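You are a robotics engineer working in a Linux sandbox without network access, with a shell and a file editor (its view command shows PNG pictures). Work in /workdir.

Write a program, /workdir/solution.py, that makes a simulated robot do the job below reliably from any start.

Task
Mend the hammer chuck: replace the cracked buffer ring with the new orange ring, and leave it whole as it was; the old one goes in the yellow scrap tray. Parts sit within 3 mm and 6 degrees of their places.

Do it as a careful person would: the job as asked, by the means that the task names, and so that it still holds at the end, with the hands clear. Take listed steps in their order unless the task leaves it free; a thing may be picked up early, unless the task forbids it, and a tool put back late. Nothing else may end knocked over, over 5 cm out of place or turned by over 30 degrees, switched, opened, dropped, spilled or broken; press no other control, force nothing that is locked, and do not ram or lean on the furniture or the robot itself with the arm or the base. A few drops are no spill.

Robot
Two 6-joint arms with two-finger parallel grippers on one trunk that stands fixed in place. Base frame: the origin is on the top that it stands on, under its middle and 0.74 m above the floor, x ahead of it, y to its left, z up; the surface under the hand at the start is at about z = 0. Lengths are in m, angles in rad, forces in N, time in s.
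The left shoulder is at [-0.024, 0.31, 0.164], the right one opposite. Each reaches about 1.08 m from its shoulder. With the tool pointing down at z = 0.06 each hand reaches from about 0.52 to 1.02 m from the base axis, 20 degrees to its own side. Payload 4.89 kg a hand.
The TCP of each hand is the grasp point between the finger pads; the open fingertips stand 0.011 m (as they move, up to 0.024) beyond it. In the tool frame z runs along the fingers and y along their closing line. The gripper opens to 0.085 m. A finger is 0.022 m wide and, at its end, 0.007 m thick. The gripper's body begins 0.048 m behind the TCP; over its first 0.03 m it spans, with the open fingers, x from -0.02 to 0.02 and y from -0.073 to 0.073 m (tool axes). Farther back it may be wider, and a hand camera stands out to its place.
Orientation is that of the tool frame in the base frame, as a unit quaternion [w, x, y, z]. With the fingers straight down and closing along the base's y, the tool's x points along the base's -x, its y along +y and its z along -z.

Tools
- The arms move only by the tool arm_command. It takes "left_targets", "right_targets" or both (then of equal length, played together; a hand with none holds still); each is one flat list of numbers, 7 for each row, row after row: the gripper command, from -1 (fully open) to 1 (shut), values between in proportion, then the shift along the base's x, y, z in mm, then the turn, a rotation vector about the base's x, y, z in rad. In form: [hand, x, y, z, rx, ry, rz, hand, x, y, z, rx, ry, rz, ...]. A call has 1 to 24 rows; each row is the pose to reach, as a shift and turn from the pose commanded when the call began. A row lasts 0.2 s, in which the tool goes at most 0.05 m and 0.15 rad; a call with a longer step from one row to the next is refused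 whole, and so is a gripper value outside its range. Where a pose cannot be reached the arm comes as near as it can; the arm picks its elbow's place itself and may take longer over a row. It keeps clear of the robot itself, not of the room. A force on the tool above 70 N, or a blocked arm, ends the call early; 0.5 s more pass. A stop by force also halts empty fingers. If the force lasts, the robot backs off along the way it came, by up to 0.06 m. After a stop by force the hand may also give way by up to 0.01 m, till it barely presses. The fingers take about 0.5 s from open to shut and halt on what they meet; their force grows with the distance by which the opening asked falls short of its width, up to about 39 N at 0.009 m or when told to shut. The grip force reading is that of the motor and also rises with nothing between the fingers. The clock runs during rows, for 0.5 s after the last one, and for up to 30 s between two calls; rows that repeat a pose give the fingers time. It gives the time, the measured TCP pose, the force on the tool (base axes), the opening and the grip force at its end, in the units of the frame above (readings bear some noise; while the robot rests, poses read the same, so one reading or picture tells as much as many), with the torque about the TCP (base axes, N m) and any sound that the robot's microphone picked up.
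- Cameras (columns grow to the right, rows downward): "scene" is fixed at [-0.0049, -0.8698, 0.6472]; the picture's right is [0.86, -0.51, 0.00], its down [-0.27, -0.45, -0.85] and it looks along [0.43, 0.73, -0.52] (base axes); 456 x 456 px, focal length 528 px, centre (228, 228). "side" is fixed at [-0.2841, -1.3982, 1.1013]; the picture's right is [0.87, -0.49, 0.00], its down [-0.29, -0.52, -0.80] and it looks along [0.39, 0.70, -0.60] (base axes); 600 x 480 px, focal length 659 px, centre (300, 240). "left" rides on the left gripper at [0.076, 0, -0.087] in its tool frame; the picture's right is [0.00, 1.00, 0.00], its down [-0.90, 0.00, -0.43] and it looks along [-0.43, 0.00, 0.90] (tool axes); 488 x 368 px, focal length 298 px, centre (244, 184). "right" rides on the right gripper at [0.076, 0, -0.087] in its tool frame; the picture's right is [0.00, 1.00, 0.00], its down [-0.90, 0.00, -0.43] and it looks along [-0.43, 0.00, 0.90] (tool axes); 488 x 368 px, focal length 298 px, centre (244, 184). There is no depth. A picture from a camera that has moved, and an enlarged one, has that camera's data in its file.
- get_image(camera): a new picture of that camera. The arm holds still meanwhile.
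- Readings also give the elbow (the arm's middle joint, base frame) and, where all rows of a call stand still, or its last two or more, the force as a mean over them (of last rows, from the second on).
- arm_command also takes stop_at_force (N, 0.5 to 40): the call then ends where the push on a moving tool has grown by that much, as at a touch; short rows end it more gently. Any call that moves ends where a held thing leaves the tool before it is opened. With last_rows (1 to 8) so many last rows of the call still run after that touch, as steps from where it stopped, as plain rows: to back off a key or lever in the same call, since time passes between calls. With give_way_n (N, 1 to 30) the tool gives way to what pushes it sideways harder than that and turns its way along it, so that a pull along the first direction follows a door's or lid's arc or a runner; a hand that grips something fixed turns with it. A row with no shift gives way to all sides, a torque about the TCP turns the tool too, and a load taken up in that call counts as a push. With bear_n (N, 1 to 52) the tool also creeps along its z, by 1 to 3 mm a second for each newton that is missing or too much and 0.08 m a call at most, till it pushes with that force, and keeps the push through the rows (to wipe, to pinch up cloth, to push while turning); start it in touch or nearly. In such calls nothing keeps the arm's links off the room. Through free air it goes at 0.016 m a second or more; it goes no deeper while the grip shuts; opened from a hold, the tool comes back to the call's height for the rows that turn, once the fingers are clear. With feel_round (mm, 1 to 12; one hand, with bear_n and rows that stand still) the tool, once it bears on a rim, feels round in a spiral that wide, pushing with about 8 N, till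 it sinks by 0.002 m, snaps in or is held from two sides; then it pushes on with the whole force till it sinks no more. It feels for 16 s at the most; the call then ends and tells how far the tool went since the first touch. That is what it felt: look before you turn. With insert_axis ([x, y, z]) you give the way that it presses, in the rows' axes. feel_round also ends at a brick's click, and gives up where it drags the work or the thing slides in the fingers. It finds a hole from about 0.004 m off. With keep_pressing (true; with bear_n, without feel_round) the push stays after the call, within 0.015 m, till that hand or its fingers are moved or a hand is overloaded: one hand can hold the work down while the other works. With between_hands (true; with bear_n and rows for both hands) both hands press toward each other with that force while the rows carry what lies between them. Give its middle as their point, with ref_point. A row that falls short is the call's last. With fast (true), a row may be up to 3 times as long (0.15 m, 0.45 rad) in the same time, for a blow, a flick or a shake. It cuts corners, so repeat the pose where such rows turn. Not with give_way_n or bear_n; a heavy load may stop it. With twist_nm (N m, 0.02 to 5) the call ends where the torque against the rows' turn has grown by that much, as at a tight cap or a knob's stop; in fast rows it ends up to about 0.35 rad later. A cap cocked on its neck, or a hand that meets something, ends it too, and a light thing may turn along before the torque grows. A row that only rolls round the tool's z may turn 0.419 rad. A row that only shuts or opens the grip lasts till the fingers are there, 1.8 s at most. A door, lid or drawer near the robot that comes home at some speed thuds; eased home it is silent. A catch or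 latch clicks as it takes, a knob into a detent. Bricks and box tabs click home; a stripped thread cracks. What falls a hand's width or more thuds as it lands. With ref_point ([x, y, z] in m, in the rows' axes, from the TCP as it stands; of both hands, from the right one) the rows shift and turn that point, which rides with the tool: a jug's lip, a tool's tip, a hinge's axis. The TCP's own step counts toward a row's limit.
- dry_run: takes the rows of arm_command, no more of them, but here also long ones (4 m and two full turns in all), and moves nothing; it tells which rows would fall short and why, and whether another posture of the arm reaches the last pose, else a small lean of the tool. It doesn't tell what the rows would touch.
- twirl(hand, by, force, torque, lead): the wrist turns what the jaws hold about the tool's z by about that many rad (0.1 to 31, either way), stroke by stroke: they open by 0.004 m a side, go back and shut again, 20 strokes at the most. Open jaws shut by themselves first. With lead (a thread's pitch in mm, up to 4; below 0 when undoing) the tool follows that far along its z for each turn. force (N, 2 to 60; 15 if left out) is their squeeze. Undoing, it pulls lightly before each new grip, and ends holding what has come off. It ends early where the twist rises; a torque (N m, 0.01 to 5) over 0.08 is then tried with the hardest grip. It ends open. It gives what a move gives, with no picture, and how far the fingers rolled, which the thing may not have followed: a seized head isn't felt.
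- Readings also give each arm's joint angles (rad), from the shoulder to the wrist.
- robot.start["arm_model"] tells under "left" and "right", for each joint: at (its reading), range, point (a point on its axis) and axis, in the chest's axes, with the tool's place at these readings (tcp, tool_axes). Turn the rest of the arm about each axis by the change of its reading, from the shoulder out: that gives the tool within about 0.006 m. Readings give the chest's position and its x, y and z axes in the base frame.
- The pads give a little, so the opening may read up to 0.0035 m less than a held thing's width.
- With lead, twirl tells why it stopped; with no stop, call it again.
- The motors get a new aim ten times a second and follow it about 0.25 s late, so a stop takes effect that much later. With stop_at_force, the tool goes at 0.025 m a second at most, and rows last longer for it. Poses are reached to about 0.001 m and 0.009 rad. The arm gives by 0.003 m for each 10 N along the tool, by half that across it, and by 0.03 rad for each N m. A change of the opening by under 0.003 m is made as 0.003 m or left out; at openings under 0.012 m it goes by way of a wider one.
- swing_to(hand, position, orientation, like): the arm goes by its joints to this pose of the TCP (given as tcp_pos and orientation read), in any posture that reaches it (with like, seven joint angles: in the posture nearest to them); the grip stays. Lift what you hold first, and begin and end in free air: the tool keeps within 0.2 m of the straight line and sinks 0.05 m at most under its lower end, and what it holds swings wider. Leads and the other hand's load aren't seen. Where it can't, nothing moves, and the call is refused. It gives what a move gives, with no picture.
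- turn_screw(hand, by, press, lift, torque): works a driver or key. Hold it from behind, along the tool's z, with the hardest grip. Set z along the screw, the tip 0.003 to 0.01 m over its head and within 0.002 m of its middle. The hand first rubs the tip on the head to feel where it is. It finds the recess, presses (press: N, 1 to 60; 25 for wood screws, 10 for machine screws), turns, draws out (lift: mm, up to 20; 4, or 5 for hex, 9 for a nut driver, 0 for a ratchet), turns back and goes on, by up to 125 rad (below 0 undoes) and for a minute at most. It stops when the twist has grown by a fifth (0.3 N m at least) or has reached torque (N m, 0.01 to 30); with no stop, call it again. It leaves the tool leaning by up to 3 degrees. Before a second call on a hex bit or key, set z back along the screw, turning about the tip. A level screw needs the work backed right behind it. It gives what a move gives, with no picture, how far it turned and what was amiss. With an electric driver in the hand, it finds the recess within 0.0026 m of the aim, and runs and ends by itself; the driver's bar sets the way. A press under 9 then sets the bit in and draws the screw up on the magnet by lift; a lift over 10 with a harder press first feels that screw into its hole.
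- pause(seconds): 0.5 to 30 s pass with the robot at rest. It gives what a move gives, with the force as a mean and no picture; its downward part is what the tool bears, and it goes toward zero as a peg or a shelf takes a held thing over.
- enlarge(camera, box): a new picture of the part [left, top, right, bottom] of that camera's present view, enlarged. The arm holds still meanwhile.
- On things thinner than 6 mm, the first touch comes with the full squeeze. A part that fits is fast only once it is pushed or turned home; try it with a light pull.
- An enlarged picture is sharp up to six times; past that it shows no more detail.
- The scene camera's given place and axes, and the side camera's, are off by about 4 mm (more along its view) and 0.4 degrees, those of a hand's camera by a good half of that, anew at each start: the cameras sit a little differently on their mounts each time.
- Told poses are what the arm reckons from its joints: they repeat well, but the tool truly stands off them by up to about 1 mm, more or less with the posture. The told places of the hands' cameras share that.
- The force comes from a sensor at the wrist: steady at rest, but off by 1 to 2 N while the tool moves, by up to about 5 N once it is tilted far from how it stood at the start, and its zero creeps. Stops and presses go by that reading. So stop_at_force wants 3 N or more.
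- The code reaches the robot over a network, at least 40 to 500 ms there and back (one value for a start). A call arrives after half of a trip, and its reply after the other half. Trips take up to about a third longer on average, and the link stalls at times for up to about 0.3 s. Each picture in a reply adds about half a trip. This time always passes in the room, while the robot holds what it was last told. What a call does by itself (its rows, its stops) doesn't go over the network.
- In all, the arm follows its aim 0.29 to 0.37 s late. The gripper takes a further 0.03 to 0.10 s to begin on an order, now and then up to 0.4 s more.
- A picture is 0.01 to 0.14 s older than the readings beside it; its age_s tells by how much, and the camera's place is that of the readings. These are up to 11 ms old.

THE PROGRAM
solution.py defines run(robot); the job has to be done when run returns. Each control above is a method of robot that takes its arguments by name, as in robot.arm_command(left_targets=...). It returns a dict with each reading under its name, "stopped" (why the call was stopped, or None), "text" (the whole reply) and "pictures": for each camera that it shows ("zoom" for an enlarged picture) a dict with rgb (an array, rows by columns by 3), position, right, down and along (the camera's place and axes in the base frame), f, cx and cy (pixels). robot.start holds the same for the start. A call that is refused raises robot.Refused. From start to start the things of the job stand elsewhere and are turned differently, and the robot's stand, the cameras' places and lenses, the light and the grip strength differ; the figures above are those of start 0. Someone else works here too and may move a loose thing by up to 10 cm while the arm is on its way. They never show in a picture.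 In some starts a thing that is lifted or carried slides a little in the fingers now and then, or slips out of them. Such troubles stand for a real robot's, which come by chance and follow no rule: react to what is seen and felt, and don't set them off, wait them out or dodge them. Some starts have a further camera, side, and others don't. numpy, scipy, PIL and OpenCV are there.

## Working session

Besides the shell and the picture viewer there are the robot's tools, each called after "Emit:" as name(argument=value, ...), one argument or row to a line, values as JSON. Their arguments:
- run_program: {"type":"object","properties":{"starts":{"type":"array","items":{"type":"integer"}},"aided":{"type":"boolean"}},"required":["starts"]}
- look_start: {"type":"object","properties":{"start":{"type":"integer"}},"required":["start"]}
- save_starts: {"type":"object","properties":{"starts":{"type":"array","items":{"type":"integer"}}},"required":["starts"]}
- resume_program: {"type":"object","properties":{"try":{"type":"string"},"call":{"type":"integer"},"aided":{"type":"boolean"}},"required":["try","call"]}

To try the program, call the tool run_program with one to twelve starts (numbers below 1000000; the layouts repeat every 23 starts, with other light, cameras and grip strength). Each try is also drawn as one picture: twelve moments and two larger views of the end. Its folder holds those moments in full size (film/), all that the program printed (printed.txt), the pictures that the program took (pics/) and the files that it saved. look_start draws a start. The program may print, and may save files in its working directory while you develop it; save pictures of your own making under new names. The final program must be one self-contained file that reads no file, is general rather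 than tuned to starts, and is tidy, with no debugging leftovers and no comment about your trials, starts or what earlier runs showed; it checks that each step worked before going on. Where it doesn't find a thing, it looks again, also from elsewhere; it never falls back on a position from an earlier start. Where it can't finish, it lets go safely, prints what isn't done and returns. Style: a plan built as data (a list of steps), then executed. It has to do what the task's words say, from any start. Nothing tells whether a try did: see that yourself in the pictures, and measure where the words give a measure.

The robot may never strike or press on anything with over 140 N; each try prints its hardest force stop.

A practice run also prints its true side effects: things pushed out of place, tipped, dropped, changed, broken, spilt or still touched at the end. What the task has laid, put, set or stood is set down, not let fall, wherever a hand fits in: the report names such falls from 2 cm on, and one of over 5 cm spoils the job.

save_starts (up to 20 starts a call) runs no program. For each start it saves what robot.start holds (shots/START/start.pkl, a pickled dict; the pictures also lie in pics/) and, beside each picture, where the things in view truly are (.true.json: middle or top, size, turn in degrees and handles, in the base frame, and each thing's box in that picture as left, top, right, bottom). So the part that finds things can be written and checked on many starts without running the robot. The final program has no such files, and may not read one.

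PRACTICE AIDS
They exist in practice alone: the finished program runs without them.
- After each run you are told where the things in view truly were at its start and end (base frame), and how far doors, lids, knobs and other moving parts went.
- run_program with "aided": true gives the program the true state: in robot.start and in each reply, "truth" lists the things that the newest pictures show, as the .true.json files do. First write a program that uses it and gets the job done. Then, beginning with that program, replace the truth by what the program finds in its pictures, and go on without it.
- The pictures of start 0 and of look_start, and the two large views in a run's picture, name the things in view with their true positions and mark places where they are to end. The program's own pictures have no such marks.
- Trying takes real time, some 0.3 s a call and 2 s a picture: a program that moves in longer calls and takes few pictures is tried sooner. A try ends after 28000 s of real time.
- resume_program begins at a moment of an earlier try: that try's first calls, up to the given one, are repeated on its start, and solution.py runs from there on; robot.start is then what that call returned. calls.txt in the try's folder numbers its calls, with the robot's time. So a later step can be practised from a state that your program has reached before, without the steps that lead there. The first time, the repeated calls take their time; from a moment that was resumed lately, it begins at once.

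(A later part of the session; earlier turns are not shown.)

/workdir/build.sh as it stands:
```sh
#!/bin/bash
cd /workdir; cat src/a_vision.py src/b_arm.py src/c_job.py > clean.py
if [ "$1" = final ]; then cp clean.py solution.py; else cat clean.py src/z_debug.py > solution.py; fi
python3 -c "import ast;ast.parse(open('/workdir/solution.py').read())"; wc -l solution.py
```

```bash
cd /workdir && sed -n 280,380p src/c_job.py; cat src/z_debug.py
```

```text
    def look_in_hand(self):
        """Measure how the part sits between the fingers, which may have squashed it to an oval."""
        if self.fingers_empty():
            raise Slipped("the fingers are empty")
        picture, tool = self.picture(), self.arm.tool
        model, part = self.model(self.held), PARTS[self.held]
        expected = tool @ self.hold
        narrowed = min(self.arm.width / (2 * part.radius), 1) if part.grip else 1
        oval = np.eye(3) + (narrowed - 1) * np.outer(self.hold[1, :3], self.hold[1, :3])
        for leans, reach in (((0, -0.15, 0.15, -0.35, 0.35), 0.012), (np.arange(-8, 9) * 0.2, 0.024)):
            rotations = [turn(lean * tool[:3, 1]) @ expected[:3, :3] @ oval for lean in leans]
            frames = [model.centred(place(expected, model.middle), rotation) for rotation in rotations]
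            zoom = self.close_up(picture, model, expected, reach)
            guesses = zoom.scan(model, frames, lattice((0.012, 0, reach), 0.001) @ tool[:3, :3].T)
            seen = guesses and zoom.fit(model, guesses[0], [tool[:3, 1]])
            if seen and seen.shape > 0.5 and seen.colour > 0.35:
                hold = np.linalg.inv(tool) @ seen.frame @ pose(0, np.linalg.inv(oval))
                if place(hold, model.edges)[:, 2].min() < FINGER_REACH + 0.004:
                    self.hold = hold
                    return
        raise Trouble("it is not seen between the fingers")

    # ------------------------------------------------------------ choosing how to stand

    def upright_lean(self):
        """The lean of the tool at which the held part stands upright."""
        return wrap(np.pi - np.arctan2(self.hold[0, 2], self.hold[2, 2]))

    def grips(self, name):
        """Tool poses that grip a part, each with a cost."""
        part, frame = PARTS[name], self.where[name]
        axis, floor = frame[:3, 2], self.floor_under(frame[:3, 3])[2]
        slant, towards = np.arccos(np.clip(axis[2], -1, 1)), np.arctan2(axis[1], axis[0])
        pads = place(frame, UP * (part.depth - PAD)) if slant < 0.45 else self.middle(name)
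        if self.on_spindle(name):
            stances = [(towards + yaw, 0) for yaw in YAWS]
        elif slant < 0.45:
            stances = [(towards + yaw, lean) for yaw in YAWS for lean in (0, -0.15, 0.15, -0.3, 0.3, 0.5)]
        elif slant > 3:
            stances = [(yaw, LEAN_RANGE[1] - 0.01) for yaw in YAWS]
        else:
            stances = [(yaw, lean) for yaw in (towards, towards + np.pi)
                       for lean in np.r_[0, np.linspace(LEAN_RANGE[0] + 0.01, LEAN_RANGE[1] - 0.01, 12)]]

        def cost(yaw, lean):
            along_x, _, along_z = axis @ attitude(yaw, lean)
            upright = wrap(np.pi - np.arctan2(along_x, along_z))
            nearer = upright if slant < 1.6 else upright - np.sign(upright) * np.pi / 2
            return (3 * (lean != 0) + 4 * abs(lean) + 20 * np.sin(slant) * abs(np.sin(yaw - towards))
                    + 12 * (not LEAN_RANGE[0] < nearer < LEAN_RANGE[1]))

        return [(off_the_floor(pose(pads - PAD * attitude(*stance)[:, 2], attitude(*stance)), floor), cost(*stance))
                for stance in stances]

    def lowered(self, name, point, rotation):
        """The tool pose, turned like this, at which the held part rests on a point."""
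        hold = self.hold if self.held else pose(UP * PARTS[name].depth, DOWN)
        frame = self.model(name).lying(point, rotation @ hold[:3, :3])
        return off_the_floor(frame @ np.linalg.inv(hold), point[2])

    def settings(self, name, point):
        """Tool poses that set the held part on the bench: upright, or else a quarter turn nearer to that."""
        leans = [self.upright_lean() + quarter * np.pi / 2 for quarter in (0, 1, -1)]
        lean = np.clip(min(leans, key=lambda lean: abs(lean - np.clip(lean, *LEAN_RANGE))), *LEAN_RANGE)
        return [(self.lowered(name, point, attitude(yaw, lean)), 0) for yaw in YAWS]

    def deliveries(self, name, goal, arm):
        """Tool poses that bring a part onto its seat on the spindle, or onto the tray's floor."""
        if goal == "spindle":
            seat = self.where["barrel"][:3, 3] + UP * (PARTS[name].seat + PARTS[name].depth)
            return [(pose(seat, attitude(yaw)), 0) for yaw in YAWS]
        tray = self.where["tray"]
        lengthwise = np.arctan2(tray[1, 0], tray[0, 0])
        across = unit(np.cross(tray[:3, 3] - arm.shoulder, UP))
        return [(self.lowered(name, self.floor_under(tray[:3, 3]), attitude(lengthwise + side, tilt=tilt * across)),
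                 10 * abs(tilt)) for side in (-np.pi / 2, np.pi / 2) for tilt in np.arange(-6, 7) * 0.06]

    def ways(self, arm, name, options, into=None):
        """For the options that an arm can take, the best first: where to look from, and the way down."""
        onto_spindle = into == "barrel" or into is None and self.held is None and self.on_spindle(name)
        known = self.posts(name, into, *(self.stack if onto_spindle else ()))
        strangers = self.bench.strangers(self.posts())
        opening = 2 * PARTS[name].radius + 0.014
        present = yaw_and_tilt(arm.tool)[0]
        ways = []
        for low, cost in options:
            above = at_height(low, TRAVEL_HEIGHT if onto_spindle else low[2, 3] + 0.05)
            if not (arm.reaches(low) and arm.reaches(above)):
                continue
            hover, yaw = arm.over(low), yaw_and_tilt(low)[0]
            wanted = shifted(pose([*low[:2, 3], TRAVEL_HEIGHT], hover[:3, :3]), -hover[:3, 0] * LOOK_AHEAD * bool(self.held))
            view = arm.over(wanted)
            gap = clearance([low, above, (above + hover) / 2, hover, view], opening, known)
            if gap > 0.001 and arm.reaches(hover) and arm.reaches(view):
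                near = strangers[np.linalg.norm(strangers[:, :2] - low[:2, 3], axis=1) < 0.2]
                cost += (200 * max(0, 0.025 - gap) + 60 * np.clip(0.02 - clearance([low], opening, near), 0, 0.05)
                         + 50 * np.linalg.norm(view - wanted)
                         + 0.3 * abs(wrap(yaw - arm.posture(low)[0])) + 0.4 * abs(wrap(yaw - present)))
                ways.append((cost, view, [hover, above, low]))
        return [way[1:] for way in sorted(ways, key=lambda way: way[0])]



# ======== development harness (not part of the final program)
import time as _time, traceback as _tb, pickle as _pk
_LOG=open('log.txt','w'); _PICS=[]; _T={}
_TN={'barrel':'hammer nose barrel','dust cap':'black dust cap','grip sleeve':'grey grip sleeve','stop ring':'bronze stop ring','cracked ring':'cracked buffer ring','orange ring':'orange ring','tray':'yellow scrap tray'}
def _log(*a): _LOG.write(' '.join(str(x) for x in a)+'\n'); _LOG.flush()
def _f(v,k=1000): return '('+' '.join('%.1f'%(k*x) for x in v)+')'
class _Spy:
    def __init__(s,r): s._r=r; s.start=r.start; s.Refused=r.Refused; s.n=0; s.clock=0
    def __getattr__(s,n):
        f=getattr(s._r,n)
        def g(**k):
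            r=f(**k); s.n+=1; s.clock=r.get('clock',s.clock)
            for t in r.get('truth',[]): _T[t['name']]=t
            if n=='arm_command':
                h='left' if 'left_targets' in k else 'right'; heard=[l for l in r['text'].split('\n') if l.startswith('heard') or 'felt' in l or 'short' in l]
                _log('   #%d t%.0f'%(s.n,s.clock),h[0],_f(r[h+'_tcp_pos']),'F',r[h+'_force'],'w%.1f gf%.1f'%(1000*r[h+'_grip_width'],r[h+'_grip_force']),{a:b for a,b in k.items() if 'targ' not in a} or '',(r['stopped'] or '')[:90],heard or '')
            if n=='dry_run' and 'short' in r['text']: _log('   dry',r['text'][:200].replace('\n',' '))
            if n in('get_image','enlarge'): _log('   #%d'%s.n,n,k.get('camera'))
            return r
        return g
def _wrap(cls,name,show):
    f=getattr(cls,name)
    def g(self,*a,**k):
        t=_time.process_time()
        try: r=f(self,*a,**k)
        except Trouble as e:
            _log(name,[x for x in a if isinstance(x,str)],'TROUBLE',e); raise
        _log(name,[x for x in a if isinstance(x,str)],show(self,a,r),'%.1fs'%(_time.process_time()-t)); return r
    setattr(cls,name,g)
def _err(job,n):
    t=_T.get(_TN[n])
    if n not in job.where: return 'unknown'
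    m=place(job.where[n],model_of((n,)).middle)
    return _f(m)+' az%.2f'%job.where[n][2,2]+(' ERR'+_f(m-t['centre'])+' tilt%s'%t['tilt'] if t and 'centre' in t else '')
_wrap(Picture,'fit',lambda s,a,r:'%s shape %.2f col %.2f az%.3f'%(_f(r.frame[:3,3]),r.shape,r.colour,r.frame[2,2]))
for _n in('spot','spot_on_spindle','search'): _wrap(Job,_n,lambda s,a,r:'%s %s %s'%(r,_err(s,a[0]),len(s.stack)))
_wrap(Job,'look_in_hand',lambda s,a,r:'%s hold %s lean %.1f w%.1f'%(s.held,_f(s.hold[:3,3]),np.degrees(s.upright_lean()),1000*s.arm.width)+(' ERR'+_f(s.arm.tool[:3,:3].T@(place(s.arm.tool@s.hold,s.model(s.held).middle)-_T[_TN[s.held]]['centre']))+' tilt%s'%_T[_TN[s.held]]['tilt'] if _TN[s.held] in _T else ''))
_wrap(Job,'calibrate',lambda s,a,r:_f(s.arm.mount[:3,3])+_f(Rotation.from_matrix(s.arm.mount[:3,:3]).as_rotvec()))
_wrap(Job,'choose',lambda s,a,r:'%s yaw %.2f tilt %s'%(_f(r[1][2][:3,3]),yaw_and_tilt(r[1][2])[0],_f(yaw_and_tilt(r[1][2])[1],57.3)))
_wrap(Bench,'confirm',lambda s,a,r:r)
for _n in('bring','pick','work_over','take_over','slide_on','discard','set_aside'): _wrap(Job,_n,lambda s,a,r:(r,s.arm.side))
_fin=Job.finish
def _finish(s):
    _fin(s); cv2.imwrite('bench.png',255*s.bench.bare[::-1,::-1])
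Job.finish=_finish
_run=run
def run(robot):
    spy=_Spy(robot)
    for t in robot.start.get('truth',[]): _T[t['name']]=t
    try: _run(spy)
    except Exception:
        _log(_tb.format_exc()); print(_tb.format_exc()[-700:])
    print('calls',spy.n,'clock',spy.clock,'cpu %.0f'%_time.process_time())
```

```bash
cd /workdir && cat src/b_arm.py; sed -n 1,90p src/a_vision.py
```

```text
class Bench:
    """A map of where the bench top has been seen to be bare."""

    CELL = 0.005

    def __init__(self):
        x, y = np.meshgrid(np.arange(0, 0.68, self.CELL), np.arange(-0.8, 0.3, self.CELL), indexing="ij")
        self.points = np.dstack([x, y, 0 * x])
        self.bare = np.zeros(x.shape, np.uint8)

    def plain_in(self, picture):
        tones = picture.tones - picture.bench
        slope = np.hypot(*np.gradient(cv2.GaussianBlur(tones[..., 2], (0, 0), 1.2)))
        chroma = np.abs(cv2.blur(tones[..., :2], (5, 5))).max(-1)
        plain = (chroma < 0.075) & (tones[..., 2] > -0.6) & (slope < 0.022)
        plain = cv2.erode(plain.astype(np.float32), np.ones((3, 3)))
        return (picture.sample(plain, self.points) > 0.9).astype(np.uint8)

    def note(self, picture):
        """Add the wide plain patches of a picture; narrow ones may be paper or a thing's face."""
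        disc = cv2.getStructuringElement(cv2.MORPH_ELLIPSE, (13, 13))
        self.bare |= cv2.morphologyEx(self.plain_in(picture), cv2.MORPH_OPEN, disc, borderValue=0)

    def confirm(self, picture, spot, radius):
        """Whether a spot is still bare; the map takes the answer over."""
        inside = np.linalg.norm(self.points - spot, axis=-1) < radius
        still_bare = self.plain_in(picture)[inside].mean() > 0.97
        self.bare[inside] = still_bare
        return still_bare

    def gap_to(self, posts):
        gap = np.full(self.bare.shape, np.inf)
        for x, y, radius, _ in posts:
            gap = np.minimum(gap, np.linalg.norm(self.points - [x, y, 0], axis=-1) - radius)
        return gap

    def room(self, posts):
        """For each cell, the distance to the nearest thing or unseen place."""
        return np.minimum(cv2.distanceTransform(self.bare, cv2.DIST_L2, 5) * self.CELL, self.gap_to(posts))

    def strangers(self, posts):
        """Posts for whatever else may stand on the bench: the wider a patch, the taller."""
        unknown = (self.bare == 0) & (self.gap_to(posts) > 0.02)
        tops = np.minimum(2 * cv2.distanceTransform(unknown.astype(np.uint8), cv2.DIST_L2, 5) * self.CELL, 0.15)
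        cells = np.dstack([self.points[..., :2], np.full(tops.shape, 2 * self.CELL), tops])
        return cells[::3, ::3][unknown[::3, ::3]]


# ---------------------------------------------------------------- the arms

DOWN = np.diag([-1.0, 1.0, -1.0])   # fingers straight down, hand camera on the robot's side
TRAVEL_HEIGHT = 0.19                # the TCP and any held part clear the chuck
SURVEY_HEIGHT = 0.33
WIDE_OPEN = 0.085
FINGER_REACH = 0.0215               # from the TCP to the fingertips, at the width of a ring
PAD = 0.0165                        # from the TCP to where the pads meet a part
LEAN_RANGE = (-0.55, 1.06)          # about the closing line; below it the camera meets the bench


class Trouble(Exception):
    """A step went wrong in a way that another look and another attempt may put right."""


class Slipped(Trouble):
    """The held part has left the fingers."""


def attitude(yaw, lean=0.0, tilt=(0, 0, 0)):
    return turn(tilt) @ turn(UP * yaw) @ DOWN @ turn([0, lean, 0])


def yaw_and_tilt(frame):
    tilt = swing(-UP, frame[:3, 2])
    level = turn(-tilt) @ frame[:3, :3] @ DOWN
    return np.arctan2(level[1, 0], level[0, 0]), tilt


def off_the_floor(tool, floor):
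    """The tool pose, raised if need be so that no fingertip touches the floor."""
    tips = place(tool, np.array([[x, y, FINGER_REACH] for x in (-0.011, 0.011) for y in (-0.031, 0.031)]))
    return shifted(tool, UP * max(0, floor + 0.001 - tips[:, 2].min()))


def clearance(tools, opening, posts):
    """The least gap between the hand, at any of these poses, and posts (x, y, radius, top)."""
    half = opening / 2
    balls = np.array([(0, 0, -0.085, 0.04), (0, 0, -0.14, 0.045), (0, 0, -0.242, 0.06)] + [
        (x, side * y, z, radius) for side in (-1, 1) for x, y, z, radius in (
            (0, half + 0.001, 0.011, 0.01), (0, half + 0.008, -0.022, 0.016), (0, 0.05, -0.063, 0.024),
            (0.076, 0.012, -0.1, 0.028))])
    centres = np.vstack([place(tool, balls[:, :3]) for tool in tools])[:, None]
    beside = np.linalg.norm(centres[..., :2] - posts[:, :2], axis=-1) - posts[:, 2]
    over = centres[..., 2] - posts[:, 3]
    gaps = np.hypot(np.maximum(beside, 0), np.maximum(over, 0)) + np.minimum(np.maximum(beside, over), 0)
    return (gaps - np.tile(balls[:, 3], len(tools))[:, None]).min(initial=1.0)


class Arm:
    WRIST, OFFSET, LINK = 0.242, 0.134, 0.1   # wrist behind the TCP, beside the arm's plane, last link
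    SPAN = (0.17, 0.803)                      # from the shoulder to the end of the forearm
    PARKS = {"left": (-0.45, 0.4, 0.36), "right": (-2.5, 0.45, 0.4)}   # bearing, radius, height

    def __init__(self, robot, side):
        self.robot, self.side, self.reading = robot, side, robot.start
        self.sign = 1 if side == "right" else -1
        self.shoulder = np.add(robot.start["chest position"], robot.start["arm_model"][side]["point"][0])
        self.opening = WIDE_OPEN
        self.heard_snap = False
        self.mount = None            # how the hand camera truly sits, once that is measured
        self.headings = (-2.9, 2.9)
        self.folded = abs(wrap(self.posture(self.tool)[0] - self.heading)) > 0.5   # reaches over its back

    @property
    def tool(self):
        w, x, y, z = self.reading[f"{self.side}_orientation"]
        return pose(self.reading[f"{self.side}_tcp_pos"], Rotation.from_quat([x, y, z, w]).as_matrix())

    @property
    def heading(self):
        return self.sign * self.reading[f"{self.side}_joint angles"][0]

    @property
    def width(self):
        return self.reading[f"{self.side}_grip_width"]

    @property
    def load(self):
        return -self.reading[f"{self.side}_force"][2]

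    def posts(self):
        """The arm's foot and its shoulder housing, which stands out to one side."""
        housing = self.shoulder + turn(UP * self.heading) @ [0, 0.14 * self.sign, 0]
        return [(*self.shoulder[:2], 0.08, 0.25), (*housing[:2], 0.07, 0.25)]

    def mind(self, chuck):
        """Keep the shoulder housing from sweeping over a chuck that stands close by."""
        x, y, _ = chuck - self.shoulder
        barred = np.arctan2(y, x) - self.sign * np.pi / 2
        if np.hypot(x, y) > 0.24:
            self.headings = (-2.9, 2.9)
        elif self.heading > barred:
            self.headings = (min(barred + 0.9, self.heading), 2.9)
        else:
            self.headings = (-2.9, max(barred - 0.9, self.heading))

    def posture(self, frame):
        """Heading of the arm's plane, span of its two long links, and the wrist's radius."""
        wrist = frame[:3, 3] - self.WRIST * frame[:3, 2] - self.shoulder
        radius = np.hypot(*wrist[:2])
        heading = np.arctan2(wrist[1], wrist[0]) - self.sign * np.arcsin(self.OFFSET / max(radius, self.OFFSET))
        across = np.array([-np.sin(heading), np.cos(heading), 0])
        end = wrist - self.sign * self.OFFSET * across - self.LINK * unit(np.cross(frame[:3, 2], across))
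        return heading, np.linalg.norm(end), radius

    def reaches(self, frame):
        heading, span, radius = self.posture(frame)
        return (not self.folded and radius > 0.21 and self.SPAN[0] < span < self.SPAN[1]
                and self.headings[0] <= heading <= self.headings[1]
                and abs(wrap(yaw_and_tilt(frame)[0] - heading)) < 2.8)

    def over(self, frame, height=TRAVEL_HEIGHT):
        """The upright pose at a height over this one, or as near to it as the arm reaches."""
        out = (frame[:3, 3] - self.shoulder) * [1, 1, 0]
        farthest = np.hypot(self.OFFSET, self.LINK + np.sqrt(
            (self.SPAN[1] - 0.002) ** 2 - (height + self.WRIST - self.shoulder[2]) ** 2))
        position = self.shoulder + unit(out) * np.clip(np.linalg.norm(out), 0.23, farthest)
        return pose([*position[:2], height], attitude(yaw_and_tilt(frame)[0]))

    def arc(self, start, goal, step):
        """Poses from start to goal, round the shoulder and without winding the wrist up."""
        def polar(frame):
            x, y, _ = frame[:3, 3] - self.shoulder
            heading, (yaw, tilt) = self.posture(frame)[0], yaw_and_tilt(frame)
            return np.array([np.arctan2(y, x), np.hypot(x, y), frame[2, 3], heading + wrap(yaw - heading), *tilt])

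        first, last = polar(start), polar(goal)
        change = last - first
        length = np.linalg.norm(change[:3] * [max(first[1], last[1]), 1, 1])
        count = int(max(length / step, (abs(change[3]) + np.linalg.norm(change[4:])) / 0.12)) + 1
        return [pose([*(self.shoulder[:2] + radius * np.array([np.cos(bearing), np.sin(bearing)])), z],
                     attitude(yaw, tilt=tilt))
                for bearing, radius, z, yaw, *tilt in np.linspace(first, last, count + 1)[1:]]

    def route(self, goal):
        """Up, across at a safe height, and down to the goal."""
        height = max(self.tool[2, 3], goal[2, 3], TRAVEL_HEIGHT)
        corners = [self.tool, self.over(self.tool, height), self.over(goal, height), goal]
        return [frame for ends in zip(corners, corners[1:]) for frame in self.arc(*ends, 0.03)]

    def rows(self, frames):
        start, hand = self.tool, np.clip(1 - 2 * self.opening / WIDE_OPEN, -1, 1)
        values, twist = [], np.zeros(3)
        for frame in frames:
            short = Rotation.from_matrix(frame[:3, :3] @ start[:3, :3].T).as_rotvec()
            twist = min(short, short - 2 * np.pi * unit(short), key=lambda way: np.linalg.norm(way - twist))
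            values += [hand, *(1000 * (frame[:3, 3] - start[:3, 3])), *twist]
        return {f"{self.side}_targets": [float(value) for value in values]}

    def can_go(self, goal, then=()):
        """Whether the robot itself finds the way to a goal, and the poses after it, within reach."""
        route = self.route(goal)
        frames = route[::-(len(route) // 16 + 1)][::-1] + list(then)
        try:
            return "fall short" not in self.robot.dry_run(**self.rows(frames))["text"]
        except self.robot.Refused:
            return False

    def follow(self, frames, **options):
        """Move through the poses; tells whether a touch ended the move."""
        for first in range(0, len(frames), 22):
            leg = frames[first:first + 22]
            try:
                self.reading = self.robot.arm_command(**self.rows(leg + leg[-1:]), **options)
            except self.robot.Refused as refusal:
                raise Trouble(f"the move was refused: {refusal}") from refusal
            self.heard_snap |= any(line.startswith("heard") and "snap" in line
                                   for line in self.reading["text"].splitlines())
            reason = self.reading["stopped"]
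            if reason and "left the tool" in reason:
                raise Slipped("it slipped out of the fingers")
            if reason and "stop_at_force" in options and "force" in reason:
                return True
            if reason:
                raise Trouble(reason)
        return False

    def glide(self, goal, step=0.015):
        self.follow(self.arc(self.tool, goal, step))

    def feel(self, goal, force, step=0.004):
        """Move slowly; tells whether a touch of this force came before the goal."""
        step = max(step, np.linalg.norm(goal[:3, 3] - self.tool[:3, 3]) / 20)
        return self.follow(self.arc(self.tool, goal, step), stop_at_force=force)

    def travel(self, goal):
        self.follow(self.route(goal))
        if np.linalg.norm(self.tool[:3, 3] - goal[:3, 3]) > 0.01:
            raise Trouble(f"the {self.side} arm fell short")

    def rise(self, height=TRAVEL_HEIGHT):
        """Straight up for as far as the arm reaches, then upright to this height."""
        lifts = np.arange(height - self.tool[2, 3], 0, -0.01)
        lifted = [frame for frame in (shifted(self.tool, UP * lift) for lift in lifts) if self.reaches(frame)]
        for goal in lifted[:1] + [self.over(self.tool, max(height, self.tool[2, 3]))]:
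            if not np.allclose(goal, self.tool, atol=0.005):
                self.glide(goal, 0.01)

    def jaws(self, opening):
        self.opening = opening
        with suppress(Slipped):   # a soft part that gives way can read as a lost one
            self.follow([self.tool] * 2)

    def park(self):
        """Get out of the other arm's way."""
        if not self.folded:
            bearing, radius, height = self.PARKS[self.side]
            aside = self.sign * np.arcsin(self.OFFSET / radius)
            bearing = np.clip(bearing - aside, *self.headings) + aside
            position = self.shoulder + turn(UP * bearing) @ [radius, 0, 0]
            self.travel(pose([*position[:2], height], attitude(bearing)))
"""Mend the hammer chuck: swap its cracked buffer ring for the new orange one.

The chuck is a stack on an upright spindle: buffer ring, stop ring, grip sleeve, dust cap.
PLAN lists where each part has to go. Every step measures the part in the hand camera,
carries it, and looks again to see that it arrived; a part that was lost is searched for.
Lengths are in metres, but for the profiles of the parts; poses are 4 x 4 matrices.
"""
from contextlib import suppress
from dataclasses import dataclass
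from functools import lru_cache
from itertools import islice

import cv2
import numpy as np
from scipy.optimize import least_squares, minimize
from scipy.spatial.transform import Rotation

PLAN = [
    ("dust cap", "bench"),
    ("grip sleeve", "bench"),
    ("stop ring", "bench"),
    ("cracked ring", "tray"),
    ("orange ring", "spindle"),
    ("stop ring", "spindle"),
    ("grip sleeve", "spindle"),
    ("dust cap", "spindle"),
]
MOVED = {name for name, _ in PLAN}


# ---------------------------------------------------------------- the things of the job

@dataclass(frozen=True)
class Part:
    profile: tuple           # outline (radius, height) in mm, anticlockwise from the foot
    colour: tuple = None     # (middle, spread) of log(R/G), log(B/G), log(G), against the bench
    seat: float = 0.0        # height of its foot in the assembled chuck
    depth: float = 0.0       # height of the TCP over its foot when it is gripped
    grip: float = 0.0        # opening at which a soft part is held and stays round
    snug: float = 0.0        # how much narrower it is carried, where that grip is too light to trust
    push: float = 0.0        # force with which it is pressed onto its seat, or pulled off
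    snaps: bool = False      # a push fit, which is heard to go home
    two_faced: bool = False  # may go on either way up
    core: tuple = (0, 0)     # half sides in mm of the rectangle round which the profile runs

    @property
    def radius(self):
        return max(r for r, _ in self.profile) / 1000

    @property
    def height(self):
        return max(z for _, z in self.profile) / 1000


RUBBER_RING = dict(
    profile=((16.6, 0), (22.4, 0), (24, 1.8), (24, 12.2), (22.4, 14), (16.6, 14), (15.5, 12.6), (15.5, 1.4)),
    seat=0.062, grip=0.0468, snug=0.0034, push=8, two_faced=True)
PARTS = {
    "barrel": Part(
        profile=((0, 0), (32, 0), (32, 46), (29, 50), (24, 50), (24, 61), (23, 62), (15, 62), (15, 126.5),
                 (13.5, 128), (10, 128), (9, 127), (9, 90), (0, 90))),
    "cracked ring": Part(colour=((0.22, -0.18, -0.75), (0.17, 0.17, 0.9)), depth=0.0195, **RUBBER_RING),
    "orange ring": Part(colour=((0.68, -0.44, -0.65), (0.36, 0.4, 1.2)), depth=0.0235, **RUBBER_RING),
    "stop ring": Part(
        profile=((16.3, 0), (23, 0), (23.5, 0.5), (23.5, 8.5), (23, 9), (16.3, 9), (15.5, 8.1), (15.5, 0.9)),
        colour=((0.24, -0.57, -0.4), (0.17, 0.33, 1.2)), seat=0.076, depth=0.023, push=8, two_faced=True),
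    "grip sleeve": Part(
        profile=((25, 0), (29, 0), (29, 42.4), (25, 50), (16.4, 50), (15.4, 48.6), (15.4, 27.5), (25, 27.5)),
        colour=((-0.02, 0.03, -0.95), (0.13, 0.14, 0.75)), seat=0.058, depth=0.035, push=12),
    "dust cap": Part(
        profile=((15.5, 0), (22, 0), (22, 14), (20, 21), (16, 24), (10, 24), (9, 23), (9, 20), (15.5, 20)),
        colour=((0, 0.03, -1.4), (0.14, 0.15, 0.85)), seat=0.108, depth=0.0245, grip=0.0415,
        push=28, snaps=True),
    "tray": Part(
        profile=((0, 0), (10, 0), (10, 30), (7, 30), (7, 4), (0, 4)), core=(50, 35),
        colour=((0.16, -1.05, -0.35), (0.16, 0.65, 1.0))),
}
ASSEMBLED = ("barrel", "cracked ring", "stop ring", "grip sleeve", "dust cap")
TRAY_FLOOR = 0.004


# ---------------------------------------------------------------- poses

UP = np.array([0.0, 0.0, 1.0])


def turn(vector):
    return Rotation.from_rotvec(vector).as_matrix()
```

```bash
cd /workdir && ./build.sh && nproc && free -g | head -2
```

```text
1363 solution.py
2
               total        used        free      shared  buff/cache   available
Mem:               3           0           3           0           0           3
```

Emit:
run_program(
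  starts=[11,13,14,16,17,18,19,20],
  aided=true,
)

```text
start 11: the program ran to its end; ended at 826 s after 535 calls; force stops 0; side effects: none; picture: runs/032_start11/film.png
truly, at the start (base frame, m): hammer nose barrel middle [0.299, -0.196, 0.064], turned -88.0 degrees; orange ring middle [0.446, -0.368, 0.007], turned -72.0 degrees; grey grip sleeve middle [0.299, -0.196, 0.083], turned -88.0 degrees; black dust cap middle [0.299, -0.196, 0.12], turned -88.0 degrees; scrap tray top [0.447, -0.256, 0.004], turned 156.0 degrees; short bronze ring gear middle [0.416, -0.6, 0.007], turned -90.0 degrees; gearbox end cover middle [0.503, -0.6, 0.008], turned -90.0 degrees; tall black ring gear middle [0.326, -0.6, 0.01], turned -90.0 degrees; large ball bearing middle [0.426, -0.73, 0.005], turned -90.0 degrees; gearbox housing middle [0.336, -0.72, 0.038], turned -90.0 degrees; upper drill shell middle [0.392, 0.118, 0.012], turned -90.0 degrees; mixer gearbox leaflet middle [0.648, -0.845, 0.133], turned -90.0 degrees; drill battery middle [0.259, 0.165, 0.024], turned -90.0 degrees; hammer chuck leaflet middle [0.635, -0.216, 0.133], turned -90.0 degrees; yellow scrap tray middle [0.447, -0.256, 0.015], turned 156.0 degrees; grey terminal block middle [0.491, 0.215, 0.015], turned -90.0 degrees
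truly, at the end (base frame, m): hammer nose barrel middle [0.333, 0.005, 0.064], turned -33.0 degrees; orange ring middle [0.333, 0.005, 0.069], turned -73.0 degrees; bronze stop ring middle [0.333, 0.005, 0.081], turned -27.0 degrees; grey grip sleeve middle [0.334, 0.005, 0.083], turned -118.0 degrees; black dust cap middle [0.333, 0.005, 0.12], turned -91.0 degrees; cracked buffer ring middle [0.447, -0.254, 0.011], turned -52.0 degrees; scrap tray top [0.447, -0.256, 0.004], turned 156.0 degrees; upper drill shell middle [0.392, 0.118, 0.012], turned -90.0 degrees; drill battery middle [0.259, 0.165, 0.024], turned -90.0 degrees; grey terminal block middle [0.491, 0.215, 0.015], turned -90.0 degrees; yellow scrap tray middle [0.447, -0.256, 0.015], turned 156.0 degrees; lower drill shell middle [0.337, 0.316, 0.018], turned -90.0 degrees; green control board middle [0.491, 0.275, 0.016], turned -90.0 degrees; hammer chuck leaflet middle [0.635, -0.216, 0.133], turned -90.0 degrees
stop ring: it slipped out of the fingers
stop ring: it slipped out of the fingers
stop ring: the stop ring is nowhere to be seen
orange ring: it is not seen between the fingers
dust cap: it is no longer under the hand
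The chuck is mended and the cracked ring lies in the scrap tray.
calls 535 clock 826.1 cpu 171

start 13: the program ran to its end; ended at 449 s after 332 calls; force stops 0; side effects: none; picture: runs/032_start13/film.png
truly, at the start (base frame, m): hammer nose barrel middle [0.377, -0.146, 0.064], turned -107.0 degrees; orange ring middle [0.199, -0.407, 0.007], turned -154.0 degrees; grey grip sleeve middle [0.377, -0.146, 0.083], turned -107.0 degrees; black dust cap middle [0.377, -0.146, 0.12], turned -107.0 degrees; scrap tray top [0.375, -0.33, 0.004], turned 31.0 degrees; short bronze ring gear middle [0.416, -0.6, 0.007], turned -90.0 degrees; tall black ring gear middle [0.326, -0.6, 0.01], turned -90.0 degrees; gearbox end cover middle [0.503, -0.6, 0.008], turned -90.0 degrees; gearbox housing middle [0.336, -0.72, 0.038], turned -90.0 degrees; large ball bearing middle [0.426, -0.73, 0.005], turned -90.0 degrees; hammer chuck leaflet middle [0.598, -0.246, 0.133], turned -85.0 degrees; upper drill shell middle [0.392, 0.118, 0.012], turned -90.0 degrees; mixer gearbox leaflet middle [0.648, -0.845, 0.133], turned -90.0 degrees; yellow scrap tray middle [0.375, -0.33, 0.015], turned 31.0 degrees; grey terminal block middle [0.491, 0.215, 0.015], turned -90.0 degrees
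truly, at the end (base frame, m): hammer nose barrel middle [0.378, -0.146, 0.064], turned -107.0 degrees; orange ring middle [0.378, -0.145, 0.069], turned -100.0 degrees; grey grip sleeve middle [0.378, -0.146, 0.083], turned -108.0 degrees; black dust cap middle [0.378, -0.146, 0.12], turned -152.0 degrees; cracked buffer ring middle [0.375, -0.327, 0.011], turned 164.0 degrees; scrap tray top [0.375, -0.33, 0.004], turned 31.0 degrees; hammer chuck leaflet middle [0.598, -0.246, 0.133], turned -85.0 degrees; yellow scrap tray middle [0.375, -0.33, 0.015], turned 31.0 degrees; upper drill shell middle [0.392, 0.118, 0.012], turned -90.0 degrees
dust cap: the dust cap is not where it was
orange ring: it sits badly in the fingers
orange ring: it is not seen between the fingers
The chuck is mended and the cracked ring lies in the scrap tray.
calls 332 clock 449.1 cpu 28

start 14: the program ran to its end; ended at 496 s after 361 calls; force stops 0; side effects: none; picture: runs/032_start14/film.png
truly, at the start (base frame, m): hammer nose barrel middle [0.401, -0.287, 0.064], turned -151.0 degrees; orange ring middle [0.352, -0.454, 0.007], turned 36.0 degrees; grey grip sleeve middle [0.401, -0.287, 0.083], turned -151.0 degrees; black dust cap middle [0.401, -0.287, 0.12], turned -151.0 degrees; scrap tray top [0.471, -0.47, 0.004], turned -90.0 degrees; upper drill shell middle [0.392, 0.018, 0.012], turned -90.0 degrees; drill battery middle [0.259, 0.065, 0.024], turned -90.0 degrees; grey terminal block middle [0.491, 0.115, 0.015], turned -90.0 degrees; short bronze ring gear middle [0.416, -0.7, 0.007], turned -90.0 degrees; hammer chuck leaflet middle [0.635, -0.259, 0.133], turned -91.0 degrees; tall black ring gear middle [0.326, -0.7, 0.01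], turned -90.0 degrees; green control board middle [0.491, 0.175, 0.016], turned -90.0 degrees; yellow scrap tray middle [0.471, -0.47, 0.015], turned -90.0 degrees; gearbox end cover middle [0.503, -0.7, 0.008], turned -90.0 degrees; lower drill shell middle [0.337, 0.216, 0.018], turned -90.0 degrees; blue capacitor middle [0.491, 0.23, 0.015], turned -90.0 degrees
truly, at the end (base frame, m): hammer nose barrel middle [0.401, -0.286, 0.064], turned -151.0 degrees; orange ring middle [0.401, -0.287, 0.069], turned 66.0 degrees; grey grip sleeve middle [0.401, -0.287, 0.083], turned -151.0 degrees; black dust cap middle [0.401, -0.286, 0.12], turned 134.0 degrees; cracked buffer ring middle [0.47, -0.47, 0.011], turned -169.0 degrees; scrap tray top [0.471, -0.47, 0.004], turned -90.0 degrees; hammer chuck leaflet middle [0.635, -0.259, 0.133], turned -91.0 degrees; cordless drill leaflet middle [0.637, 0.245, 0.133], turned -90.0 degrees; blue capacitor middle [0.491, 0.23, 0.015], turned -90.0 degrees; lower drill shell middle [0.337, 0.216, 0.018], turned -90.0 degrees; drill motor middle [0.494, 0.31, 0.018], turned -90.0 degrees; green control board middle [0.491, 0.175, 0.016], turned -90.0 degrees; grey terminal block middle [0.491, 0.115, 0.015], turned -90.0 degrees; yellow scrap tray middle [0.471, -0.47, 0.015], turned -90.0 degrees; drill battery middle [0.259, 0.065, 0.024], turned -90.0 degrees; upper drill shell middle [0.392, 0.018, 0.012], turned -90.0 degrees
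orange ring: it is no longer under the hand
orange ring: it does not go over the tip of the spindle
orange ring: it is not seen between the fingers
The chuck is mended and the cracked ring lies in the scrap tray.
calls 361 clock 496.4 cpu 33

start 16: the program ran to its end; ended at 500 s after 321 calls; force stops 0; side effects: none; picture: runs/032_start16/film.png
truly, at the start (base frame, m): hammer nose barrel middle [0.397, -0.281, 0.064], turned -51.0 degrees; orange ring middle [0.314, -0.502, 0.007], turned 141.0 degrees; grey grip sleeve middle [0.397, -0.281, 0.083], turned -51.0 degrees; black dust cap middle [0.397, -0.281, 0.12], turned -51.0 degrees; scrap tray top [0.471, -0.52, 0.004], turned -90.0 degrees; yellow scrap tray middle [0.471, -0.52, 0.015], turned -90.0 degrees; hammer chuck leaflet middle [0.644, -0.385, 0.133], turned -90.0 degrees; upper drill shell middle [0.392, -0.032, 0.012], turned -90.0 degrees; short bronze ring gear middle [0.416, -0.75, 0.007], turned -90.0 degrees; gearbox end cover middle [0.503, -0.75, 0.008], turned -90.0 degrees; drill battery middle [0.259, 0.015, 0.024], turned -90.0 degrees; grey terminal block middle [0.491, 0.065, 0.015], turned -90.0 degrees; tall black ring gear middle [0.326, -0.75, 0.01], turned -90.0 degrees; green control board middle [0.491, 0.125, 0.016], turned -90.0 degrees; lower drill shell middle [0.337, 0.166, 0.018], turned -90.0 degrees; blue capacitor middle [0.491, 0.18, 0.015], turned -90.0 degrees
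truly, at the end (base frame, m): hammer nose barrel middle [0.397, -0.281, 0.064], turned -51.0 degrees; orange ring middle [0.397, -0.281, 0.069], turned 143.0 degrees; grey grip sleeve middle [0.397, -0.281, 0.083], turned -81.0 degrees; black dust cap middle [0.397, -0.281, 0.12], turned -52.0 degrees; cracked buffer ring middle [0.47, -0.518, 0.011], turned -142.0 degrees; scrap tray top [0.472, -0.52, 0.004], turned -90.0 degrees; drill motor middle [0.494, 0.26, 0.018], turned -90.0 degrees; cordless drill leaflet middle [0.637, 0.195, 0.133], turned -90.0 degrees; blue capacitor middle [0.491, 0.18, 0.015], turned -90.0 degrees; hammer chuck leaflet middle [0.644, -0.385, 0.133], turned -90.0 degrees; lower drill shell middle [0.337, 0.166, 0.018], turned -90.0 degrees; green control board middle [0.491, 0.125, 0.016], turned -90.0 degrees; upper drill shell middle [0.392, -0.032, 0.012], turned -90.0 degrees; grey terminal block middle [0.491, 0.065, 0.015], turned -90.0 degrees; trigger switch middle [0.251, 0.388, 0.016], turned -90.0 degrees; yellow scrap tray middle [0.472, -0.52, 0.015], turned -90.0 degrees
orange ring: it sits badly in the fingers
The chuck is mended and the cracked ring lies in the scrap tray.
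calls 321 clock 500.4 cpu 23

start 17: the program ran to its end; ended at 456 s after 297 calls; force stops 0; side effects: none; picture: runs/032_start17/film.png
truly, at the start (base frame, m): hammer nose barrel middle [0.407, -0.355, 0.064], turned -123.0 degrees; orange ring middle [0.295, -0.233, 0.007], turned -47.0 degrees; grey grip sleeve middle [0.407, -0.355, 0.083], turned -123.0 degrees; black dust cap middle [0.407, -0.355, 0.12], turned -123.0 degrees; scrap tray top [0.255, -0.417, 0.004], turned 163.0 degrees; tall black ring gear middle [0.326, -0.6, 0.01], turned -90.0 degrees; short bronze ring gear middle [0.416, -0.6, 0.007], turned -90.0 degrees; yellow scrap tray middle [0.255, -0.417, 0.015], turned 163.0 degrees; upper drill shell middle [0.392, 0.118, 0.012], turned -90.0 degrees; gearbox end cover middle [0.503, -0.6, 0.008], turned -90.0 degrees; hammer chuck leaflet middle [0.628, -0.141, 0.133], turned -91.0 degrees; gearbox housing middle [0.336, -0.72, 0.038], turned -90.0 degrees; drill battery middle [0.259, 0.165, 0.024], turned -90.0 degrees; large ball bearing middle [0.426, -0.73, 0.005], turned -90.0 degrees; grey terminal block middle [0.491, 0.215, 0.015], turned -90.0 degrees
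truly, at the end (base frame, m): hammer nose barrel middle [0.406, -0.354, 0.064], turned -123.0 degrees; orange ring middle [0.406, -0.354, 0.069], turned -53.0 degrees; grey grip sleeve middle [0.406, -0.354, 0.083], turned -124.0 degrees; black dust cap middle [0.406, -0.354, 0.12], turned -172.0 degrees; cracked buffer ring middle [0.255, -0.416, 0.011], turned -112.0 degrees; scrap tray top [0.255, -0.417, 0.004], turned 163.0 degrees; yellow scrap tray middle [0.255, -0.417, 0.015], turned 163.0 degrees; hammer chuck leaflet middle [0.628, -0.141, 0.133], turned -91.0 degrees; short bronze ring gear middle [0.416, -0.6, 0.007], turned -90.0 degrees; tall black ring gear middle [0.326, -0.6, 0.01], turned -90.0 degrees
The chuck is mended and the cracked ring lies in the scrap tray.
calls 297 clock 455.5 cpu 24

start 18: the program ran to its end; ended at 543 s after 374 calls; force stops 0; side effects: none; picture: runs/032_start18/film.png
truly, at the start (base frame, m): hammer nose barrel middle [0.332, -0.213, 0.064], turned -110.0 degrees; orange ring middle [0.243, -0.375, 0.007], turned -72.0 degrees; grey grip sleeve middle [0.332, -0.213, 0.083], turned -110.0 degrees; black dust cap middle [0.332, -0.213, 0.12], turned -110.0 degrees; scrap tray top [0.383, -0.361, 0.004], turned 25.0 degrees; short bronze ring gear middle [0.416, -0.6, 0.007], turned -90.0 degrees; hammer chuck leaflet middle [0.603, -0.202, 0.133], turned -97.0 degrees; gearbox end cover middle [0.503, -0.6, 0.008], turned -90.0 degrees; upper drill shell middle [0.392, 0.118, 0.012], turned -90.0 degrees; tall black ring gear middle [0.326, -0.6, 0.01], turned -90.0 degrees; gearbox housing middle [0.336, -0.72, 0.038], turned -90.0 degrees; large ball bearing middle [0.426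, -0.73, 0.005], turned -90.0 degrees; drill battery middle [0.259, 0.165, 0.024], turned -90.0 degrees; mixer gearbox leaflet middle [0.648, -0.845, 0.133], turned -90.0 degrees
truly, at the end (base frame, m): hammer nose barrel middle [0.332, -0.213, 0.064], turned -110.0 degrees; orange ring middle [0.332, -0.213, 0.069], turned -67.0 degrees; grey grip sleeve middle [0.332, -0.213, 0.083], turned -127.0 degrees; black dust cap middle [0.332, -0.213, 0.12], turned -113.0 degrees; cracked buffer ring middle [0.386, -0.361, 0.011], turned 123.0 degrees; scrap tray top [0.383, -0.362, 0.004], turned 25.0 degrees; yellow scrap tray middle [0.383, -0.362, 0.015], turned 25.0 degrees; hammer chuck leaflet middle [0.603, -0.202, 0.133], turned -97.0 degrees
dust cap: it sits badly in the fingers
The chuck is mended and the cracked ring lies in the scrap tray.
calls 374 clock 543.4 cpu 26

start 19: the program ran to its end; ended at 542 s after 293 calls; force stops 0; side effects: none; picture: runs/032_start19/film.png
truly, at the start (base frame, m): hammer nose barrel middle [0.305, -0.387, 0.064], turned -72.0 degrees; orange ring middle [0.42, -0.334, 0.007], turned 70.0 degrees; grey grip sleeve middle [0.305, -0.387, 0.083], turned -72.0 degrees; black dust cap middle [0.305, -0.387, 0.12], turned -72.0 degrees; scrap tray top [0.471, -0.52, 0.004], turned -90.0 degrees; upper drill shell middle [0.392, -0.032, 0.012], turned -90.0 degrees; grey terminal block middle [0.491, 0.065, 0.015], turned -90.0 degrees; green control board middle [0.491, 0.125, 0.016], turned -90.0 degrees; cordless drill leaflet middle [0.637, 0.195, 0.133], turned -90.0 degrees; blue capacitor middle [0.491, 0.18, 0.015], turned -90.0 degrees; lower drill shell middle [0.337, 0.166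, 0.018], turned -90.0 degrees; drill battery middle [0.259, 0.015, 0.024], turned -90.0 degrees; yellow scrap tray middle [0.471, -0.52, 0.015], turned -90.0 degrees; hammer chuck leaflet middle [0.637, -0.402, 0.133], turned -88.0 degrees; drill motor middle [0.494, 0.26, 0.018], turned -90.0 degrees
truly, at the end (base frame, m): hammer nose barrel middle [0.305, -0.386, 0.064], turned -72.0 degrees; orange ring middle [0.305, -0.386, 0.069], turned 69.0 degrees; grey grip sleeve middle [0.304, -0.386, 0.083], turned -133.0 degrees; black dust cap middle [0.305, -0.386, 0.12], turned -71.0 degrees; cracked buffer ring middle [0.471, -0.52, 0.011], turned -85.0 degrees; scrap tray top [0.471, -0.52, 0.004], turned -90.0 degrees; drill motor middle [0.494, 0.26, 0.018], turned -90.0 degrees; cordless drill leaflet middle [0.637, 0.195, 0.133], turned -90.0 degrees; blue capacitor middle [0.491, 0.18, 0.015], turned -90.0 degrees; lower drill shell middle [0.337, 0.166, 0.018], turned -90.0 degrees; green control board middle [0.491, 0.125, 0.016], turned -90.0 degrees; yellow scrap tray middle [0.471, -0.52, 0.015], turned -90.0 degrees; grey terminal block middle [0.491, 0.065, 0.015], turned -90.0 degrees; trigger switch middle [0.251, 0.388, 0.016], turned -90.0 degrees; hammer chuck leaflet middle [0.637, -0.402, 0.133], turned -88.0 degrees; drill battery middle [0.259, 0.015, 0.024], turned -90.0 degrees
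The chuck is mended and the cracked ring lies in the scrap tray.
calls 293 clock 541.3 cpu 21

start 20: the program ran to its end; ended at 560 s after 315 calls; force stops 0; side effects: none; picture: runs/032_start20/film.png
truly, at the start (base frame, m): hammer nose barrel middle [0.433, -0.182, 0.064], turned -116.0 degrees; orange ring middle [0.227, -0.353, 0.007], turned -141.0 degrees; grey grip sleeve middle [0.433, -0.182, 0.083], turned -116.0 degrees; black dust cap middle [0.433, -0.182, 0.12], turned -116.0 degrees; scrap tray top [0.471, -0.37, 0.004], turned -90.0 degrees; short bronze ring gear middle [0.416, -0.6, 0.007], turned -90.0 degrees; yellow scrap tray middle [0.471, -0.37, 0.015], turned -90.0 degrees; gearbox end cover middle [0.503, -0.6, 0.008], turned -90.0 degrees; tall black ring gear middle [0.326, -0.6, 0.01], turned -90.0 degrees; upper drill shell middle [0.392, 0.118, 0.012], turned -90.0 degrees; gearbox housing middle [0.336, -0.72, 0.038], turned -90.0 degrees; large ball bearing middle [0.426, -0.73, 0.005], turned -90.0 degrees; hammer chuck leaflet middle [0.64, -0.23, 0.133], turned -90.0 degrees; drill battery middle [0.259, 0.165, 0.024], turned -90.0 degrees
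truly, at the end (base frame, m): hammer nose barrel middle [0.433, -0.183, 0.064], turned -116.0 degrees; orange ring middle [0.434, -0.183, 0.069], turned -143.0 degrees; grey grip sleeve middle [0.434, -0.183, 0.083], turned -116.0 degrees; black dust cap middle [0.433, -0.183, 0.12], turned -174.0 degrees; cracked buffer ring middle [0.47, -0.371, 0.011], turned 50.0 degrees; scrap tray top [0.471, -0.37, 0.004], turned -90.0 degrees; hammer chuck leaflet middle [0.64, -0.23, 0.133], turned -90.0 degrees; yellow scrap tray middle [0.471, -0.37, 0.015], turned -90.0 degrees; upper drill shell middle [0.392, 0.118, 0.012], turned -90.0 degrees
dust cap: it is not seen between the fingers
The chuck is mended and the cracked ring lies in the scrap tray.
calls 315 clock 560.2 cpu 41
```

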